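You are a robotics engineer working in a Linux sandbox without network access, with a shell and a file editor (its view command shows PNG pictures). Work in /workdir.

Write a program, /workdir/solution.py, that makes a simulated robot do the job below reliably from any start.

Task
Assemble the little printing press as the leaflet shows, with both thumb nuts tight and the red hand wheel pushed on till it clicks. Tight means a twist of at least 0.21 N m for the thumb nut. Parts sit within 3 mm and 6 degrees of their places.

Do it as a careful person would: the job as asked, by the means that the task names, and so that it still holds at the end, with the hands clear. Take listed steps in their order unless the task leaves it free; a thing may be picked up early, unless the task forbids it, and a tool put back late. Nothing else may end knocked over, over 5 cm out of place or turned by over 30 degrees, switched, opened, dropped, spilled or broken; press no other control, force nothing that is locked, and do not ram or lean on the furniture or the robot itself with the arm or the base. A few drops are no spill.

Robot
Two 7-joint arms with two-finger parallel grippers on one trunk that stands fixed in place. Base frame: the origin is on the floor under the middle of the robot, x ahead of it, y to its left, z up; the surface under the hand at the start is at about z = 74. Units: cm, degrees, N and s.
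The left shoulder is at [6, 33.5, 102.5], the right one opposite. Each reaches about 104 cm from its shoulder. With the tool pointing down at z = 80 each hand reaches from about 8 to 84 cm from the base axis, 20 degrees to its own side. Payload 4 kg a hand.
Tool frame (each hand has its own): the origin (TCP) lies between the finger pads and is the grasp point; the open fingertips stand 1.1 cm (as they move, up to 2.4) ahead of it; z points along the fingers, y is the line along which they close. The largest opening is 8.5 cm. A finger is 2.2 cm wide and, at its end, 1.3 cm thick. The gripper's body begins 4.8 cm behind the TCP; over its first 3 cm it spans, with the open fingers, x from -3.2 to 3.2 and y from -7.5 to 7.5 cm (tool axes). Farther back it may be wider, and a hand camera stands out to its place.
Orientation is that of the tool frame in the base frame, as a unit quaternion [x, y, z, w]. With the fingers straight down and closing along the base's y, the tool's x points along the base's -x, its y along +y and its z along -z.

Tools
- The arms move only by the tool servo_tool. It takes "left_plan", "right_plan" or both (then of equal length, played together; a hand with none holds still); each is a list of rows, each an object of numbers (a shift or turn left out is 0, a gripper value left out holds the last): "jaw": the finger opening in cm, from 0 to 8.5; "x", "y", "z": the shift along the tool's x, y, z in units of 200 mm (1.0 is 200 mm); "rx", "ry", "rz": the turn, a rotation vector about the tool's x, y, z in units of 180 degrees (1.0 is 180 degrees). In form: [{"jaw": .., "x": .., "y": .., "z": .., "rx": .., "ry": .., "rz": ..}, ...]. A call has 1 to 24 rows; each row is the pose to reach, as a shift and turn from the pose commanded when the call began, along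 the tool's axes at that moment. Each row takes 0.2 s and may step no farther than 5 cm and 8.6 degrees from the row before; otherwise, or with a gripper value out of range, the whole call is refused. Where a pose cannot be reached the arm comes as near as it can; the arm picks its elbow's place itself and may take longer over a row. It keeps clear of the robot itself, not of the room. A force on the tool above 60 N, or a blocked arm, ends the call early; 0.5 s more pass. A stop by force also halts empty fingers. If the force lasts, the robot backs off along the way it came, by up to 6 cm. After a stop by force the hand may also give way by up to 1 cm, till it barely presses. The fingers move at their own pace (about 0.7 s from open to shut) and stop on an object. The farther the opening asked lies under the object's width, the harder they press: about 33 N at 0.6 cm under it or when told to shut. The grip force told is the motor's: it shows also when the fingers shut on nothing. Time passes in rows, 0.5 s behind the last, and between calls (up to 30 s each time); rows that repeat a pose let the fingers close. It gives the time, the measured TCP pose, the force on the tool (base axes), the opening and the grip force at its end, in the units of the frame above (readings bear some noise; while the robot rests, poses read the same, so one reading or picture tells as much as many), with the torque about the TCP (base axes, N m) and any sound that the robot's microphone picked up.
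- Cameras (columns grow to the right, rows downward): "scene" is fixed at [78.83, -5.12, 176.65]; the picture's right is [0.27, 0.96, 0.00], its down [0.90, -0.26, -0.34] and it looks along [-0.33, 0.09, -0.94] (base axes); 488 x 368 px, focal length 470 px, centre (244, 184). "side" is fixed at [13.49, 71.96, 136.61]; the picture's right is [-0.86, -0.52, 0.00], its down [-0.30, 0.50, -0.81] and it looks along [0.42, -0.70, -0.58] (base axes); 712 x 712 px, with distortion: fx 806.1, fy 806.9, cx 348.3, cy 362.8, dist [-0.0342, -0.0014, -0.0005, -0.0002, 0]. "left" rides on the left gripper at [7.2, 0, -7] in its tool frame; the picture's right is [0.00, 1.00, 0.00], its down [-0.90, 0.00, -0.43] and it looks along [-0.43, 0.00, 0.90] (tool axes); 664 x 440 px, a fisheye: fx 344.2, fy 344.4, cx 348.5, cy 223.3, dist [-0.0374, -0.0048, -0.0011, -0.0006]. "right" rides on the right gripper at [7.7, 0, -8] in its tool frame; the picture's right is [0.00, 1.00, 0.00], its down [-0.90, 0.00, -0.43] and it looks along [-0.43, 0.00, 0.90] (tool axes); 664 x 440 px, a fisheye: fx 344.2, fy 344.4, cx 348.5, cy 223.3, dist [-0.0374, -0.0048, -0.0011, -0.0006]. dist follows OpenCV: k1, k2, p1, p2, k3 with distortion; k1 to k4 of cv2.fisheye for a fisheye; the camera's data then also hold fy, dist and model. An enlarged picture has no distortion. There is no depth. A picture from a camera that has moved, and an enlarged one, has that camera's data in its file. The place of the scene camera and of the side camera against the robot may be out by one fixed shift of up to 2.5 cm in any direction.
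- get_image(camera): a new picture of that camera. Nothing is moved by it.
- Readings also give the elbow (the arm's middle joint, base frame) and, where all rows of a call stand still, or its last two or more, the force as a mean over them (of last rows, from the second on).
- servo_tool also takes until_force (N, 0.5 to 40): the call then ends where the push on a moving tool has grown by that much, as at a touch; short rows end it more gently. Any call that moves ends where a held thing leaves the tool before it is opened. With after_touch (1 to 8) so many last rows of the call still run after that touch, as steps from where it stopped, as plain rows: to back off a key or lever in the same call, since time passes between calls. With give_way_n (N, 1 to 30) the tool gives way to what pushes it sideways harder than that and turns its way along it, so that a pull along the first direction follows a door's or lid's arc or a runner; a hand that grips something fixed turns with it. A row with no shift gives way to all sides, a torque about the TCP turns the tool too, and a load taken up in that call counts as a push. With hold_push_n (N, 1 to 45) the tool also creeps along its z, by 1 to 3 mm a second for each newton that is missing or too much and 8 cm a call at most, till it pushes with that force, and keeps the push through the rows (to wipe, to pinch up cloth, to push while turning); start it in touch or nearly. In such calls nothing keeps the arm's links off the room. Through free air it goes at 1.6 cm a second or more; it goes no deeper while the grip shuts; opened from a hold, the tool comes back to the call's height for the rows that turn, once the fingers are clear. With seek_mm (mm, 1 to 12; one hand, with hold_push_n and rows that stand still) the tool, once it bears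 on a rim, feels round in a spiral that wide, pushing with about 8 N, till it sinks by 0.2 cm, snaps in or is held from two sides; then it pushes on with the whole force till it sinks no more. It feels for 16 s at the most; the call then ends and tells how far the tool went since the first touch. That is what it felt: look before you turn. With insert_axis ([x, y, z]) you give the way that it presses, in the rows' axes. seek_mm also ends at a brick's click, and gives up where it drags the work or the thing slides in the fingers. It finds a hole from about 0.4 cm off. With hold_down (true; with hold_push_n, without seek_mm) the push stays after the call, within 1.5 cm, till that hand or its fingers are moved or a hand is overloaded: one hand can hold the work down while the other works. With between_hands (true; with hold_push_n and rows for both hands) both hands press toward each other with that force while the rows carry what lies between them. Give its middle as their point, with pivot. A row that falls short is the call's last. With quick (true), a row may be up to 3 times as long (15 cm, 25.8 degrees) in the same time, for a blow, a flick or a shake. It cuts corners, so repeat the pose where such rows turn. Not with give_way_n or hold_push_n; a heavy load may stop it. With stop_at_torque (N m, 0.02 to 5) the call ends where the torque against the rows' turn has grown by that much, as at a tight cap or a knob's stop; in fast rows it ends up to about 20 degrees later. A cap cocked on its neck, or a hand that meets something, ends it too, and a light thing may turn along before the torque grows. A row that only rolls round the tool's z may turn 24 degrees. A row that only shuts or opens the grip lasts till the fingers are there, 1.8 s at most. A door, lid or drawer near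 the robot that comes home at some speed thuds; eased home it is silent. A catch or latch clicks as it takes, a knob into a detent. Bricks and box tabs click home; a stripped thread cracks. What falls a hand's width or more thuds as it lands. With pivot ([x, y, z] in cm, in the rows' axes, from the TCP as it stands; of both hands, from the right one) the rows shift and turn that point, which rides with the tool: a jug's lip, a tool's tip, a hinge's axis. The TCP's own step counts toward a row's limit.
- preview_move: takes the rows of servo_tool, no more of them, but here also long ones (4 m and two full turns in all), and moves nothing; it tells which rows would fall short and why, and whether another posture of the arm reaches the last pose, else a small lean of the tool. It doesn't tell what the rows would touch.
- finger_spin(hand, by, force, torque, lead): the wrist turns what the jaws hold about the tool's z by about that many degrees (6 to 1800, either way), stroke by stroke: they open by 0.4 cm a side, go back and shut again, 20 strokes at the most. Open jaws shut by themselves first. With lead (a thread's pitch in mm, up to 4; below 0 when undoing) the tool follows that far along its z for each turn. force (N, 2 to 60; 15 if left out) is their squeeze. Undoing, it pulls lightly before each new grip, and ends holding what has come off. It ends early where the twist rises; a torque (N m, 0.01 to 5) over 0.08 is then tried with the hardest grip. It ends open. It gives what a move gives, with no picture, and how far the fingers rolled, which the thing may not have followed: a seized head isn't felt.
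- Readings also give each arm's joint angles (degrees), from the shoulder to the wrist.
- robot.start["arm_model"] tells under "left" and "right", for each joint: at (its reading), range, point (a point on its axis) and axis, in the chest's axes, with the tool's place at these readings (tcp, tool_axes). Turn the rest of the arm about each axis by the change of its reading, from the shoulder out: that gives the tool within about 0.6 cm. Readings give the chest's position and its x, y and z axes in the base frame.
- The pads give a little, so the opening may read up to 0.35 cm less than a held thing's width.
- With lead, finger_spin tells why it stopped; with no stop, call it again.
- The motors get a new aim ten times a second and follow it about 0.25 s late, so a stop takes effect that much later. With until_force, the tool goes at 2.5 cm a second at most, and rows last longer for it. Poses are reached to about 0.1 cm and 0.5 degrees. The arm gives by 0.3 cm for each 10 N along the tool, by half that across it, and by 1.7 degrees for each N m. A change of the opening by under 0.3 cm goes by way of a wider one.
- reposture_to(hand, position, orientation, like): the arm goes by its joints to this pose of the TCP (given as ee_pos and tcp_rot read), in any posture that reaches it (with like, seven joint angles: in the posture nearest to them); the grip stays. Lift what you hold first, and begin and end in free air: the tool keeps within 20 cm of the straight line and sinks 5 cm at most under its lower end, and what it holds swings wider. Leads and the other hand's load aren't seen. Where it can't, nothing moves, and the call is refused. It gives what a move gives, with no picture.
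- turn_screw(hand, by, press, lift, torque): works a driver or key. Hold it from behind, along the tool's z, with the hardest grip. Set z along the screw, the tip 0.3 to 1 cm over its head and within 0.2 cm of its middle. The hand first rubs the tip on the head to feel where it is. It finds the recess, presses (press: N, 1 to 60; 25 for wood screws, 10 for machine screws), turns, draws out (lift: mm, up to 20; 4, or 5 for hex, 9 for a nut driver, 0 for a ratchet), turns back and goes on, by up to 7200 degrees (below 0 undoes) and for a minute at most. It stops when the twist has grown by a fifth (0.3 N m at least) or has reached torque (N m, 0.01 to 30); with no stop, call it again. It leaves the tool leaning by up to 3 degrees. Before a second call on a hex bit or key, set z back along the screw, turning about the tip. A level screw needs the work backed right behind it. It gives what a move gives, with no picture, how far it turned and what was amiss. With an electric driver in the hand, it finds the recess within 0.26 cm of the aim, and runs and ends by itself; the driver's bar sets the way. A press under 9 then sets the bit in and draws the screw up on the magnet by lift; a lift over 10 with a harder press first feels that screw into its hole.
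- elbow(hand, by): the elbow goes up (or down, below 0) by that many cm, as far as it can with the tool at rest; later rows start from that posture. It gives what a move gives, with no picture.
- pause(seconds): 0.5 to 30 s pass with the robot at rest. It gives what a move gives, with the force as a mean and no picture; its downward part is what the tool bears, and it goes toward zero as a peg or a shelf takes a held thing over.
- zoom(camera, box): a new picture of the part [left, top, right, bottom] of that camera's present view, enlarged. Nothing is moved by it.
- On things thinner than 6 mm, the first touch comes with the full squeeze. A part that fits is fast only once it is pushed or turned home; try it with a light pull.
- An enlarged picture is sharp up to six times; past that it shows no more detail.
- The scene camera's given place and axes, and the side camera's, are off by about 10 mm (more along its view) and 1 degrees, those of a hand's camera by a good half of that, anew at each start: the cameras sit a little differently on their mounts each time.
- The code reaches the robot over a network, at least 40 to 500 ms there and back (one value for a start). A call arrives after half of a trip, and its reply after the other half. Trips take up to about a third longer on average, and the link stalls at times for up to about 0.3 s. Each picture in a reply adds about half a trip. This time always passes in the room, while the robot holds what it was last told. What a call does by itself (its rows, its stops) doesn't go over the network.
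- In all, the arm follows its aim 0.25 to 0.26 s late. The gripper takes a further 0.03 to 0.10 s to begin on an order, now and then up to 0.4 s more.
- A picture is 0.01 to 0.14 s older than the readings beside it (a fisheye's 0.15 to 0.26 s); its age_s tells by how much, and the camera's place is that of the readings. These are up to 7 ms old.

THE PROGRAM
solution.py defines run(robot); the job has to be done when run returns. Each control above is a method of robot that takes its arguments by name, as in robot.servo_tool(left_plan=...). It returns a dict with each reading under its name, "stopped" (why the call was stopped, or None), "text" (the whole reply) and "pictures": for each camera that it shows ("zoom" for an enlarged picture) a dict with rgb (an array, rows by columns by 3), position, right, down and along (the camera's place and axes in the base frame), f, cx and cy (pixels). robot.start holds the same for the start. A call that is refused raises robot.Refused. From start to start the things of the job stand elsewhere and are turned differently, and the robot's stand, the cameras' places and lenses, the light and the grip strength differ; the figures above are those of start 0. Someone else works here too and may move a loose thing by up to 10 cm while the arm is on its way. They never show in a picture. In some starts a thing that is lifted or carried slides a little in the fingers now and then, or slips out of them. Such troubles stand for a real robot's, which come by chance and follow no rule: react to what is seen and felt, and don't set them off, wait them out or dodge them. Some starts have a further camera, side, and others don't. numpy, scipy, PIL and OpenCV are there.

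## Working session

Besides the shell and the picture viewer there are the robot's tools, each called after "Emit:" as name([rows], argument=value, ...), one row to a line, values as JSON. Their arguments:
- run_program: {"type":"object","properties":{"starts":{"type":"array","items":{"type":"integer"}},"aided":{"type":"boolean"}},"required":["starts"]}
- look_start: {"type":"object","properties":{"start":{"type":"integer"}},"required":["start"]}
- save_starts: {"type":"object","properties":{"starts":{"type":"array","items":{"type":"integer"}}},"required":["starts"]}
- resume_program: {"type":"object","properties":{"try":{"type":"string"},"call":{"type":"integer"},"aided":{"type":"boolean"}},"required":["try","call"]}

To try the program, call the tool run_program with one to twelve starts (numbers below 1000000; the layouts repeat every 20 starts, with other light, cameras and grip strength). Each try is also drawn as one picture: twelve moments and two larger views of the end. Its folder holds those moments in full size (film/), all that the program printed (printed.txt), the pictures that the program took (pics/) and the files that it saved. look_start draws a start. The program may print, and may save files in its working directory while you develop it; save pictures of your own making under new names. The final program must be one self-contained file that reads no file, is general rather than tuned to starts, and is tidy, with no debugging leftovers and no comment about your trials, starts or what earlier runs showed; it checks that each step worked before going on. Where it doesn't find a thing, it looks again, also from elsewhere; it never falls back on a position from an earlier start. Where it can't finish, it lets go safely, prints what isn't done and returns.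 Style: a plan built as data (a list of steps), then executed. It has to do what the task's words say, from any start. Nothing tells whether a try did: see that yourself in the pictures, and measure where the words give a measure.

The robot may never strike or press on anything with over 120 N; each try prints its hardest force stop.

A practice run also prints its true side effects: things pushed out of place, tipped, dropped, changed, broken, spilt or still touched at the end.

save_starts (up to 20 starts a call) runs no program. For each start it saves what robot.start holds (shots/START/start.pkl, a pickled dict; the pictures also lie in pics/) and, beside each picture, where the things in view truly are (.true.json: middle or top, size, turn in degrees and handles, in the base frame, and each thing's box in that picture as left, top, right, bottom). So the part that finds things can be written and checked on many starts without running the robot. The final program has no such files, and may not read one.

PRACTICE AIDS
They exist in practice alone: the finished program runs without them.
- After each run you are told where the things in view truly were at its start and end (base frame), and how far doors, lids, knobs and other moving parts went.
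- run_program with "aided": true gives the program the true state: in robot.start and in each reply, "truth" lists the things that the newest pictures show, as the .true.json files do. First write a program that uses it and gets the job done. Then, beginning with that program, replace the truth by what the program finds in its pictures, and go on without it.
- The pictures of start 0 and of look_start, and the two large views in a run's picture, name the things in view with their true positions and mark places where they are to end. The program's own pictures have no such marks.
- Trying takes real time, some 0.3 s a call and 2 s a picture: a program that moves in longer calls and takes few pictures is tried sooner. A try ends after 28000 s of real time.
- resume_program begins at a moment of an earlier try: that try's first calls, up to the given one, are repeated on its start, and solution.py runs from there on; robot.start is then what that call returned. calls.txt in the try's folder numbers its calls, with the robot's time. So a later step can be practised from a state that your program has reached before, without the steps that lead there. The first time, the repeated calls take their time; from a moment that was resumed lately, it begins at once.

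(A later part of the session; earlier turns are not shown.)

Emit:
run_program(starts=[420,421,423,424,427,432,435,439,445,450,446,458])

```text
start 420: the program ran to its end; ended at 1358 s after 623 calls; force stops 0; side effects: none; picture: runs/034_start420/film.png
truly, at the start (base frame, cm): steel roller middle [48.2, 17.0, 76.6], turned -90.0 degrees; rubber roller middle [47.0, -17.0, 76.8], turned -90.0 degrees; press bed middle [57.0, 37.6, 75.1], turned 83.0 degrees; fern printing block middle [40.9, 5.7, 75.3], turned 87.0 degrees; brass bearing middle [62.7, -2.6, 75.4], turned -170.0 degrees; brass bearing middle [66.6, -5.7, 75.4], turned 23.0 degrees; top plate middle [63.7, -26.9, 75.1], turned 0.0 degrees; thumb nut middle [71.4, 29.0, 74.9], turned -129.0 degrees; thumb nut middle [45.0, -39.8, 74.9], turned -16.0 degrees; red hand wheel middle [44.6, -24.9, 77.9], turned -90.0 degrees; hand press frame middle [50.2, 0.0, 80.8], turned -90.0 degrees; beige project board middle [54.2, 0.0, 75.4], turned -90.0 degrees; printing press leaflet middle [81.2, 0.0, 87.3], turned -90.0 degrees
truly, at the end (base frame, cm): steel roller middle [50.2, 0.0, 77.3], turned -90.0 degrees; rubber roller middle [49.1, 0.0, 82.2], turned -90.0 degrees; press bed middle [50.1, 0.0, 79.3], turned -90.0 degrees; fern printing block middle [50.0, -5.6, 80.1], turned -90.0 degrees; brass bearing middle [54.4, 0.0, 83.6], turned -90.0 degrees; brass bearing middle [46.0, 0.0, 83.6], turned 90.0 degrees; top plate middle [50.1, 0.0, 84.9], turned -89.0 degrees; thumb nut middle [46.0, -2.0, 86.3], turned -160.0 degrees; thumb nut middle [54.4, 2.0, 86.3], turned -40.0 degrees; red hand wheel middle [43.0, 0.0, 82.2], turned -90.0 degrees
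The thumb nut bears a twist of 0.34 N m.
The thumb nut bears a twist of 0.27 N m.
The press is assembled.

start 421: the program ran to its end; ended at 1393 s after 653 calls; force stops 0; side effects: none; picture: runs/034_start421/film.png
truly, at the start (base frame, cm): steel roller middle [38.2, 7.0, 76.6], turned -90.0 degrees; rubber roller middle [37.0, -27.0, 76.8], turned -90.0 degrees; press bed middle [40.7, 30.2, 75.1], turned 98.0 degrees; fern printing block middle [53.1, 8.5, 75.3], turned -7.0 degrees; brass bearing middle [40.7, 12.7, 75.4], turned -61.0 degrees; brass bearing middle [51.4, -12.2, 75.4], turned -42.0 degrees; top plate middle [46.0, -34.6, 75.1], turned 84.0 degrees; thumb nut middle [56.0, 0.6, 75.4], turned -32.0 degrees; thumb nut middle [51.0, -20.5, 75.4], turned -10.0 degrees; red hand wheel middle [34.6, -34.9, 77.9], turned -90.0 degrees; hand press frame middle [40.2, -10.0, 80.8], turned -90.0 degrees; beige project board middle [44.2, -10.0, 75.4], turned -90.0 degrees; printing press leaflet middle [71.6, -7.9, 87.3], turned -91.0 degrees
truly, at the end (base frame, cm): steel roller middle [40.2, -10.0, 77.3], turned -90.0 degrees; rubber roller middle [39.1, -10.0, 82.2], turned -90.0 degrees; press bed middle [40.2, -9.9, 79.3], turned -90.0 degrees; fern printing block middle [40.2, -15.5, 80.1], turned -90.0 degrees; brass bearing middle [36.1, -9.9, 83.6], turned -90.0 degrees; brass bearing middle [44.5, -10.0, 83.6], turned -90.0 degrees; top plate middle [40.1, -10.0, 84.9], turned 90.0 degrees; thumb nut middle [36.0, -12.0, 86.3], turned -71.0 degrees; thumb nut middle [44.4, -8.0, 86.3], turned -59.0 degrees; red hand wheel middle [33.1, -10.0, 82.2], turned -90.0 degrees
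The thumb nut bears a twist of 0.45 N m.
The thumb nut bears a twist of 0.30 N m.
The press is assembled.

start 423: the program ran to its end; ended at 1288 s after 646 calls; force stops 0; side effects: none; picture: runs/034_start423/film.png
truly, at the start (base frame, cm): steel roller middle [43.2, 22.0, 76.6], turned -90.0 degrees; rubber roller middle [42.0, -12.0, 76.8], turned -90.0 degrees; press bed middle [60.2, 29.0, 75.1], turned -90.0 degrees; fern printing block middle [53.0, 31.9, 75.3], turned 150.0 degrees; brass bearing middle [57.4, 8.2, 75.4], turned -163.0 degrees; brass bearing middle [56.1, 3.2, 75.4], turned -117.0 degrees; top plate middle [49.2, -26.2, 75.1], turned 145.0 degrees; thumb nut middle [56.2, 42.3, 75.4], turned -171.0 degrees; thumb nut middle [52.9, -15.0, 75.4], turned -8.0 degrees; red hand wheel middle [39.6, -19.9, 77.9], turned -90.0 degrees; hand press frame middle [45.2, 5.0, 80.8], turned -90.0 degrees; beige project board middle [49.2, 5.0, 75.4], turned -90.0 degrees; printing press leaflet middle [76.2, 5.0, 87.3], turned -90.0 degrees
truly, at the end (base frame, cm): steel roller middle [45.2, 5.1, 77.3], turned -90.0 degrees; rubber roller middle [44.1, 5.0, 82.2], turned -90.0 degrees; press bed middle [45.1, 5.1, 79.3], turned -90.0 degrees; fern printing block middle [45.1, -0.5, 80.1], turned -90.0 degrees; brass bearing middle [49.5, 5.0, 83.6], turned -90.0 degrees; brass bearing middle [41.1, 5.1, 83.6], turned -90.0 degrees; top plate middle [45.1, 5.0, 84.9], turned 90.0 degrees; thumb nut middle [49.4, 7.0, 86.3], turned 152.0 degrees; thumb nut middle [41.0, 3.0, 86.3], turned -42.0 degrees; red hand wheel middle [38.1, 5.0, 82.2], turned -90.0 degrees
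The thumb nut bears a twist of 0.34 N m.
The thumb nut bears a twist of 0.34 N m.
The press is assembled.

start 424: the program ran to its end; ended at 1257 s after 616 calls; force stops 0; side effects: none; picture: runs/034_start424/film.png
truly, at the start (base frame, cm): steel roller middle [38.2, 17.0, 76.6], turned -90.0 degrees; rubber roller middle [37.0, -17.0, 76.8], turned -90.0 degrees; press bed middle [48.5, 35.0, 75.1], turned -104.0 degrees; fern printing block middle [56.0, 13.0, 75.3], turned -179.0 degrees; brass bearing middle [30.5, 4.9, 75.4], turned -147.0 degrees; brass bearing middle [38.1, -34.6, 75.4], turned -171.0 degrees; top plate middle [48.5, -37.8, 75.1], turned -171.0 degrees; thumb nut middle [64.1, 28.9, 74.8], turned -108.0 degrees; thumb nut middle [48.1, -17.7, 75.4], turned 101.0 degrees; red hand wheel middle [34.6, -24.9, 77.9], turned -90.0 degrees; hand press frame middle [40.2, 0.0, 80.8], turned -90.0 degrees; beige project board middle [44.2, 0.0, 75.4], turned -90.0 degrees; printing press leaflet middle [71.7, -0.1, 87.3], turned -89.0 degrees
truly, at the end (base frame, cm): steel roller middle [40.2, 0.0, 77.3], turned -90.0 degrees; rubber roller middle [39.0, 0.0, 82.2], turned -90.0 degrees; press bed middle [40.2, -0.1, 79.3], turned -90.0 degrees; fern printing block middle [40.2, -5.7, 80.1], turned -90.0 degrees; brass bearing middle [44.5, 0.0, 83.6], turned -90.0 degrees; brass bearing middle [36.0, 0.1, 83.6], turned -90.0 degrees; top plate middle [40.1, 0.1, 84.9], turned -90.0 degrees; thumb nut middle [36.0, -2.0, 86.3], turned -135.0 degrees; thumb nut middle [44.4, 2.0, 86.3], turned 78.0 degrees; red hand wheel middle [32.9, 0.0, 82.2], turned -90.0 degrees
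The thumb nut bears a twist of 0.32 N m.
The thumb nut bears a twist of 0.45 N m.
The press is assembled.

start 427: the program ran to its end; ended at 1563 s after 685 calls; force stops 0; side effects: none; picture: runs/034_start427/film.png
truly, at the start (base frame, cm): steel roller middle [33.2, 12.0, 76.6], turned -90.0 degrees; rubber roller middle [32.0, -22.0, 76.8], turned -90.0 degrees; press bed middle [49.1, 29.2, 75.1], turned 85.0 degrees; fern printing block middle [25.9, 20.4, 75.3], turned -54.0 degrees; brass bearing middle [28.0, 33.1, 75.4], turned 52.0 degrees; brass bearing middle [28.8, -35.7, 75.4], turned -13.0 degrees; top plate middle [48.0, -18.4, 75.1], turned -100.0 degrees; thumb nut middle [52.8, -2.4, 75.4], turned 137.0 degrees; thumb nut middle [41.9, -35.6, 75.4], turned -63.0 degrees; red hand wheel middle [29.6, -30.0, 77.9], turned -90.0 degrees; hand press frame middle [35.2, -5.0, 80.8], turned -90.0 degrees; beige project board middle [39.2, -5.0, 75.4], turned -90.0 degrees; printing press leaflet middle [66.2, -5.0, 87.3], turned -90.0 degrees
truly, at the end (base frame, cm): steel roller middle [35.2, -5.0, 77.3], turned -90.0 degrees; rubber roller middle [34.1, -5.0, 82.2], turned -90.0 degrees; press bed middle [35.2, -4.9, 79.3], turned -90.0 degrees; fern printing block middle [35.3, -10.4, 80.1], turned -90.0 degrees; brass bearing middle [39.4, -4.9, 83.6], turned 90.0 degrees; brass bearing middle [31.0, -4.9, 83.6], turned -90.0 degrees; top plate middle [35.1, -5.0, 84.9], turned -90.0 degrees; thumb nut middle [31.0, -7.0, 86.3], turned 109.0 degrees; thumb nut middle [39.4, -3.0, 86.3], turned -101.0 degrees; red hand wheel middle [28.1, -5.0, 82.2], turned -90.0 degrees
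Trying again to slide the near bearing in: the bearing was laid down to be taken anew.
The thumb nut bears a twist of 0.32 N m.
The thumb nut bears a twist of 0.32 N m.
The press is assembled.

start 432: the program ran to its end; ended at 1281 s after 636 calls; force stops 0; side effects: none; picture: runs/034_start432/film.png
truly, at the start (base frame, cm): steel roller middle [43.2, 22.0, 76.6], turned -90.0 degrees; rubber roller middle [42.0, -12.0, 76.8], turned -90.0 degrees; press bed middle [54.8, 31.4, 75.1], turned -89.0 degrees; fern printing block middle [33.7, 20.6, 75.3], turned 26.0 degrees; brass bearing middle [63.9, 24.0, 75.4], turned 135.0 degrees; brass bearing middle [50.9, -9.6, 75.4], turned -110.0 degrees; top plate middle [57.6, -24.1, 75.1], turned 155.0 degrees; thumb nut middle [58.0, 14.7, 75.4], turned 49.0 degrees; thumb nut middle [43.1, -34.8, 75.2], turned 150.0 degrees; red hand wheel middle [39.6, -19.9, 77.9], turned -90.0 degrees; hand press frame middle [45.2, 5.0, 80.8], turned -90.0 degrees; beige project board middle [49.2, 5.0, 75.4], turned -90.0 degrees; printing press leaflet middle [76.4, -0.1, 87.3], turned -90.0 degrees
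truly, at the end (base frame, cm): steel roller middle [45.2, 5.0, 77.3], turned -90.0 degrees; rubber roller middle [44.1, 5.0, 82.2], turned -90.0 degrees; press bed middle [45.2, 5.2, 79.3], turned -91.0 degrees; fern printing block middle [45.2, -0.4, 80.1], turned -91.0 degrees; brass bearing middle [41.0, 5.1, 83.6], turned 90.0 degrees; brass bearing middle [49.4, 5.0, 83.6], turned -90.0 degrees; top plate middle [45.2, 5.0, 84.9], turned 90.0 degrees; thumb nut middle [49.4, 7.0, 86.3], turned 4.0 degrees; thumb nut middle [41.0, 3.0, 86.3], turned 98.0 degrees; red hand wheel middle [38.0, 5.0, 82.2], turned -90.0 degrees
The thumb nut bears a twist of 0.27 N m.
The thumb nut bears a twist of 0.26 N m.
The thumb nut bears a twist of 0.28 N m.
The press is assembled.

start 435: the program ran to its end; ended at 1680 s after 668 calls; force stops 0; side effects: none; picture: runs/034_start435/film.png
truly, at the start (base frame, cm): steel roller middle [43.2, 17.0, 76.6], turned -90.0 degrees; rubber roller middle [42.0, -17.0, 76.8], turned -90.0 degrees; press bed middle [59.7, 27.7, 75.1], turned -17.0 degrees; fern printing block middle [53.2, 36.6, 75.3], turned 79.0 degrees; brass bearing middle [57.5, 9.4, 75.4], turned -28.0 degrees; brass bearing middle [47.7, -21.8, 75.4], turned -170.0 degrees; top plate middle [62.7, -28.3, 75.1], turned 14.0 degrees; thumb nut middle [41.1, 36.9, 75.4], turned 0.0 degrees; thumb nut middle [34.7, -6.4, 75.4], turned -71.0 degrees; red hand wheel middle [39.6, -25.0, 77.9], turned -90.0 degrees; hand press frame middle [45.2, 0.0, 80.8], turned -90.0 degrees; beige project board middle [49.2, 0.0, 75.4], turned -90.0 degrees; printing press leaflet middle [76.2, 0.0, 87.3], turned -90.0 degrees
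truly, at the end (base frame, cm): steel roller middle [45.1, -0.1, 77.3], turned -90.0 degrees; rubber roller middle [44.1, 0.0, 82.2], turned -90.0 degrees; press bed middle [45.2, 0.2, 79.3], turned -90.0 degrees; fern printing block middle [45.2, -5.5, 80.1], turned -90.0 degrees; brass bearing middle [41.0, 0.0, 83.6], turned -90.0 degrees; brass bearing middle [49.4, 0.0, 83.6], turned -90.0 degrees; top plate middle [45.1, 0.0, 84.9], turned 90.0 degrees; thumb nut middle [41.0, -2.0, 86.3], turned -70.0 degrees; thumb nut middle [49.4, 2.0, 86.3], turned -105.0 degrees; red hand wheel middle [38.0, 0.0, 82.2], turned -90.0 degrees
Trying again to slide the near bearing in: the bearing has slipped out of the fingers.
Trying again to slide the near bearing in: the left arm was stopped: stopped in row 1 (left hand): the held thing left the tool; the commanded pose is now the measured one.
Trying again to slide the near bearing in: the bearing was laid down to be taken anew.
The thumb nut bears a twist of 0.40 N m.
The thumb nut bears a twist of 0.30 N m.
The press is assembled.

start 439: the program ran to its end; ended at 1305 s after 609 calls; force stops 0; side effects: none; picture: runs/034_start439/film.png
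truly, at the start (base frame, cm): steel roller middle [33.2, 12.0, 76.6], turned -90.0 degrees; rubber roller middle [32.0, -22.0, 76.8], turned -90.0 degrees; press bed middle [49.9, 14.9, 75.1], turned 98.0 degrees; fern printing block middle [28.0, 27.3, 75.3], turned 147.0 degrees; brass bearing middle [27.3, 20.7, 75.4], turned -112.0 degrees; brass bearing middle [53.5, -12.1, 75.4], turned -166.0 degrees; top plate middle [47.6, -22.2, 75.1], turned 102.0 degrees; thumb nut middle [38.5, 33.8, 75.4], turned 17.0 degrees; thumb nut middle [36.7, -40.4, 75.4], turned 165.0 degrees; red hand wheel middle [29.6, -30.0, 77.9], turned -90.0 degrees; printing press leaflet middle [66.2, -5.0, 87.3], turned -90.0 degrees; hand press frame middle [35.2, -5.0, 80.8], turned -90.0 degrees; beige project board middle [39.2, -5.0, 75.4], turned -90.0 degrees
truly, at the end (base frame, cm): steel roller middle [35.3, -4.9, 77.3], turned -90.0 degrees; rubber roller middle [34.1, -5.0, 82.2], turned -90.0 degrees; press bed middle [35.2, -4.8, 79.3], turned -90.0 degrees; fern printing block middle [35.2, -10.4, 80.1], turned -90.0 degrees; brass bearing middle [39.4, -5.0, 83.6], turned -90.0 degrees; brass bearing middle [31.0, -5.0, 83.6], turned -90.0 degrees; top plate middle [35.2, -5.0, 84.9], turned 90.0 degrees; thumb nut middle [31.0, -7.0, 86.3], turned -10.0 degrees; thumb nut middle [39.4, -3.0, 86.3], turned 140.0 degrees; red hand wheel middle [28.1, -5.0, 82.2], turned -90.0 degrees
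The thumb nut bears a twist of 0.38 N m.
The thumb nut bears a twist of 0.30 N m.
The press is assembled.

start 445: the program ran to its end; ended at 1288 s after 639 calls; force stops 0; side effects: none; picture: runs/034_start445/film.png
truly, at the start (base frame, cm): steel roller middle [48.2, 17.0, 76.6], turned -90.0 degrees; rubber roller middle [47.0, -17.0, 76.8], turned -90.0 degrees; press bed middle [67.0, 34.9, 75.1], turned 73.0 degrees; fern printing block middle [40.2, 7.0, 75.3], turned -110.0 degrees; brass bearing middle [41.6, 32.1, 75.4], turned -125.0 degrees; brass bearing middle [48.8, -24.0, 75.4], turned -34.0 degrees; top plate middle [62.1, -6.5, 75.1], turned 9.0 degrees; thumb nut middle [68.0, 18.5, 75.4], turned 121.0 degrees; thumb nut middle [62.6, -31.2, 75.4], turned 124.0 degrees; red hand wheel middle [44.6, -25.0, 77.9], turned -90.0 degrees; hand press frame middle [50.2, 0.0, 80.8], turned -90.0 degrees; beige project board middle [54.2, 0.0, 75.4], turned -90.0 degrees; printing press leaflet middle [81.2, 0.0, 87.3], turned -90.0 degrees
truly, at the end (base frame, cm): steel roller middle [50.1, 0.0, 77.3], turned -90.0 degrees; rubber roller middle [49.1, 0.0, 82.2], turned -90.0 degrees; press bed middle [50.1, 0.1, 79.3], turned -90.0 degrees; fern printing block middle [50.0, -5.6, 80.1], turned -90.0 degrees; brass bearing middle [54.4, 0.0, 83.6], turned -90.0 degrees; brass bearing middle [46.0, 0.0, 83.6], turned -90.0 degrees; top plate middle [50.1, 0.0, 84.9], turned 90.0 degrees; thumb nut middle [46.0, -2.0, 86.3], turned 110.0 degrees; thumb nut middle [54.4, 2.0, 86.3], turned 111.0 degrees; red hand wheel middle [43.0, 0.0, 82.2], turned -90.0 degrees
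The thumb nut bears a twist of 0.29 N m.
The thumb nut bears a twist of 0.30 N m.
The press is assembled.

start 450: the program ran to its end; ended at 1321 s after 602 calls; force stops 0; side effects: none; picture: runs/034_start450/film.png
truly, at the start (base frame, cm): steel roller middle [43.2, 22.0, 76.6], turned -90.0 degrees; rubber roller middle [42.0, -12.0, 76.8], turned -90.0 degrees; press bed middle [58.1, 26.4, 75.1], turned -57.0 degrees; fern printing block middle [46.0, 41.1, 75.3], turned -11.0 degrees; brass bearing middle [34.6, 16.1, 75.4], turned -44.0 degrees; brass bearing middle [58.5, -6.7, 75.4], turned -179.0 degrees; top plate middle [52.4, -21.3, 75.1], turned 102.0 degrees; thumb nut middle [52.4, 42.2, 75.4], turned 22.0 degrees; thumb nut middle [36.7, -30.1, 75.4], turned -39.0 degrees; red hand wheel middle [39.6, -19.9, 77.9], turned -90.0 degrees; hand press frame middle [45.2, 5.0, 80.8], turned -90.0 degrees; beige project board middle [49.2, 5.0, 75.4], turned -90.0 degrees; printing press leaflet middle [76.2, 5.0, 87.3], turned -90.0 degrees
truly, at the end (base frame, cm): steel roller middle [45.1, 5.1, 77.3], turned -90.0 degrees; rubber roller middle [44.1, 5.0, 82.2], turned -90.0 degrees; press bed middle [45.1, 5.0, 79.3], turned -90.0 degrees; fern printing block middle [45.1, -0.5, 80.1], turned -90.0 degrees; brass bearing middle [41.0, 5.0, 83.6], turned -90.0 degrees; brass bearing middle [49.4, 5.0, 83.6], turned -90.0 degrees; top plate middle [45.2, 5.0, 84.9], turned 90.0 degrees; thumb nut middle [41.0, 3.0, 86.3], turned -14.0 degrees; thumb nut middle [49.4, 7.0, 86.3], turned -67.0 degrees; red hand wheel middle [38.0, 5.0, 82.2], turned -90.0 degrees
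The thumb nut bears a twist of 0.27 N m.
The thumb nut bears a twist of 0.39 N m.
The press is assembled.

start 446: the program ran to its end; ended at 1552 s after 728 calls; force stops 0; side effects: none; picture: runs/034_start446/film.png
truly, at the start (base frame, cm): steel roller middle [38.2, 17.0, 76.6], turned -90.0 degrees; rubber roller middle [37.0, -17.0, 76.8], turned -90.0 degrees; press bed middle [55.6, 34.9, 75.1], turned 17.0 degrees; fern printing block middle [29.3, 27.8, 75.3], turned 160.0 degrees; brass bearing middle [49.3, 6.7, 75.4], turned -142.0 degrees; brass bearing middle [33.4, -32.8, 75.4], turned -154.0 degrees; top plate middle [55.7, -10.2, 75.1], turned 169.0 degrees; thumb nut middle [34.0, 34.0, 75.4], turned -29.0 degrees; thumb nut middle [46.8, -34.4, 75.4], turned -156.0 degrees; red hand wheel middle [34.6, -25.0, 77.9], turned -90.0 degrees; hand press frame middle [40.2, 0.0, 80.8], turned -90.0 degrees; printing press leaflet middle [71.8, -1.6, 87.3], turned -91.0 degrees; beige project board middle [44.2, 0.0, 75.4], turned -90.0 degrees
truly, at the end (base frame, cm): steel roller middle [40.2, -0.1, 77.3], turned -90.0 degrees; rubber roller middle [39.1, 0.0, 82.2], turned -90.0 degrees; press bed middle [40.1, 0.0, 79.3], turned -90.0 degrees; fern printing block middle [40.1, -5.6, 80.1], turned -90.0 degrees; brass bearing middle [36.1, 0.0, 83.6], turned 90.0 degrees; brass bearing middle [44.5, 0.0, 83.6], turned -90.0 degrees; top plate middle [40.1, 0.0, 84.9], turned -90.0 degrees; thumb nut middle [36.0, -2.0, 86.3], turned -59.0 degrees; thumb nut middle [44.4, 2.0, 86.3], turned 168.0 degrees; red hand wheel middle [33.1, 0.0, 82.2], turned -90.0 degrees
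Trying again to slide the near bearing in: the left arm was stopped: stopped in row 12 (left hand): the held thing left the tool; the commanded pose is now the measured one.
Trying again to slide the near bearing in: the bearing was laid down to be taken anew.
Trying again to slide the near bearing in: the bearing was laid down to be taken anew.
Trying again to set the top plate on the studs: the right arm was stopped: stopped in row 13 (right hand): the held thing left the tool; the commanded pose is now the measured one.
The thumb nut bears a twist of 0.42 N m.
The thumb nut bears a twist of 0.28 N m.
The press is assembled.

start 458: the program ran to its end; ended at 1391 s after 615 calls; force stops 0; side effects: none; picture: runs/034_start458/film.png
truly, at the start (base frame, cm): steel roller middle [48.2, 17.0, 76.6], turned -90.0 degrees; rubber roller middle [47.0, -17.0, 76.8], turned -90.0 degrees; press bed middle [67.6, 28.4, 75.1], turned -180.0 degrees; fern printing block middle [58.1, 16.9, 75.3], turned -133.0 degrees; brass bearing middle [43.2, 36.4, 75.4], turned 35.0 degrees; brass bearing middle [42.2, -33.7, 75.4], turned -160.0 degrees; top plate middle [60.2, -22.4, 75.1], turned -95.0 degrees; thumb nut middle [42.2, 22.5, 75.4], turned -17.0 degrees; thumb nut middle [60.9, -33.3, 75.4], turned -14.0 degrees; red hand wheel middle [44.6, -25.0, 77.9], turned -90.0 degrees; hand press frame middle [50.2, 0.0, 80.8], turned -90.0 degrees; beige project board middle [54.2, 0.0, 75.4], turned -90.0 degrees
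truly, at the end (base frame, cm): steel roller middle [50.2, 0.0, 77.3], turned -90.0 degrees; rubber roller middle [49.0, 0.0, 82.2], turned -90.0 degrees; press bed middle [50.2, 0.0, 79.3], turned -91.0 degrees; fern printing block middle [50.1, -5.5, 80.1], turned -90.0 degrees; brass bearing middle [46.0, 0.0, 83.6], turned 90.0 degrees; brass bearing middle [54.4, 0.0, 83.6], turned -90.0 degrees; top plate middle [50.2, 0.1, 84.9], turned -90.0 degrees; thumb nut middle [54.4, 2.0, 86.3], turned -40.0 degrees; thumb nut middle [46.0, -2.0, 86.3], turned -50.0 degrees; red hand wheel middle [42.9, 0.0, 82.2], turned -90.0 degrees
The thumb nut bears a twist of 0.29 N m.
The thumb nut bears a twist of 0.35 N m.
The press is assembled.
```

View /workdir/runs/034_start446/film.png

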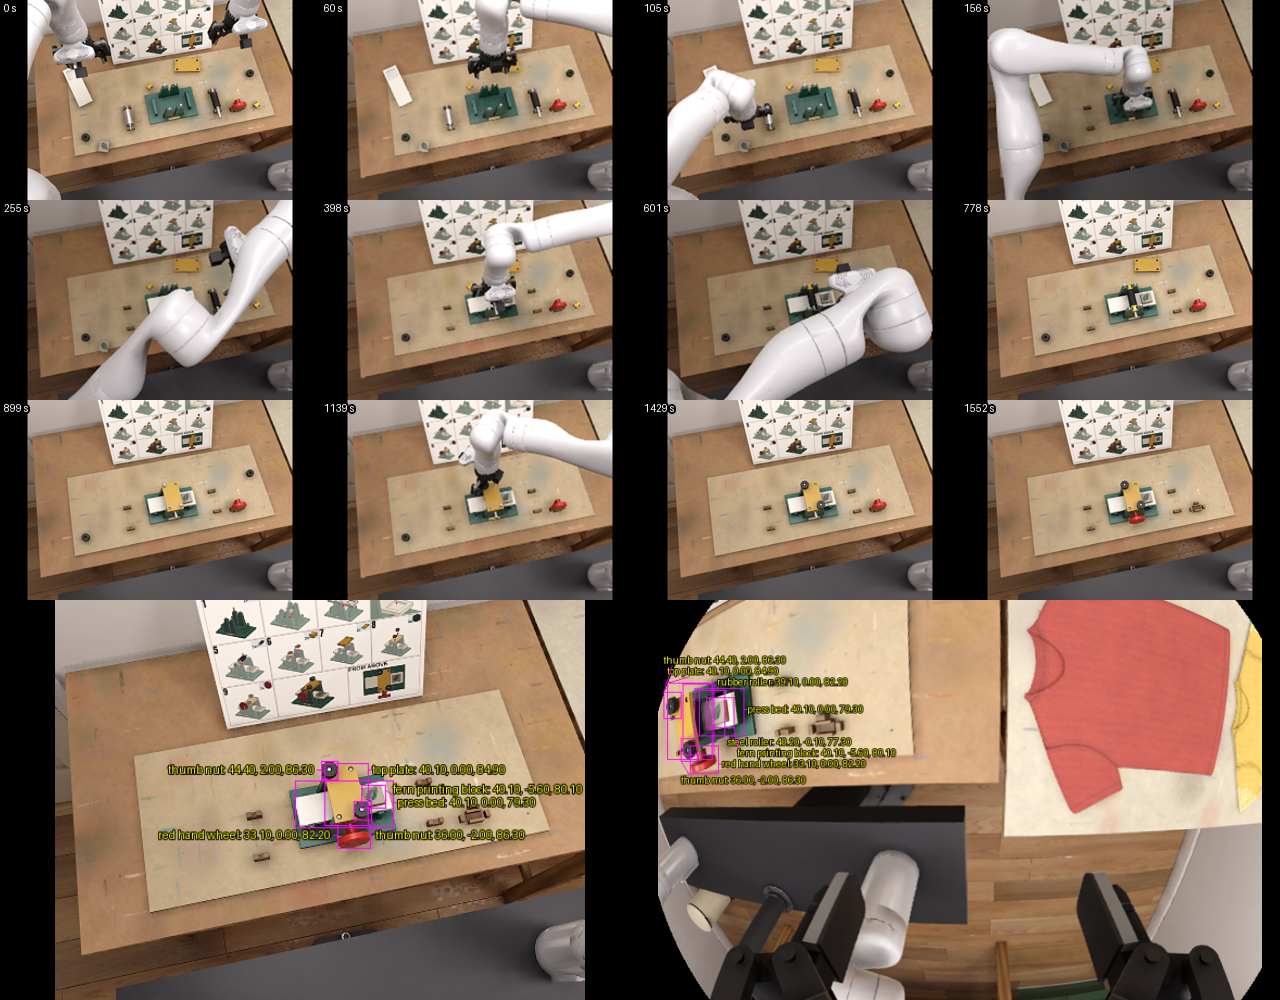

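```bash
cd /workdir; md5sum solution.py runs/033_start422/solution.py runs/034_start446/solution.py
echo "drops:"; grep -l -E "slipped out|held thing left" runs/03[34]_start*/printed.txt | xargs -n1 dirname | xargs -n1 basename | tr '\n' ' '; echo
echo "guard touches:"; grep -l -E "force on the tool changed" runs/03[34]_start*/printed.txt | xargs -n1 dirname | xargs -n1 basename | tr '\n' ' '; echo
echo "laid down:"; grep -l -E "laid down" runs/03[34]_start*/printed.txt | wc -l
echo "assembled:"; grep -l "The press is assembled" runs/03[34]_start*/printed.txt | wc -l
grep -h -o "twist of [0-9.]*" runs/03[34]_start*/printed.txt | sort | uniq -c | head -4
```

```text
6336662565a9912b0f5c139d24653c92  solution.py
6336662565a9912b0f5c139d24653c92  runs/033_start422/solution.py
6336662565a9912b0f5c139d24653c92  runs/034_start446/solution.py
drops:
033_start422 033_start425 033_start426 033_start438 034_start435 034_start446 
guard touches:
033_start437 
laid down:
9
assembled:
24
      1 twist of 0.26
      4 twist of 0.27
      5 twist of 0.28
      6 twist of 0.29
```

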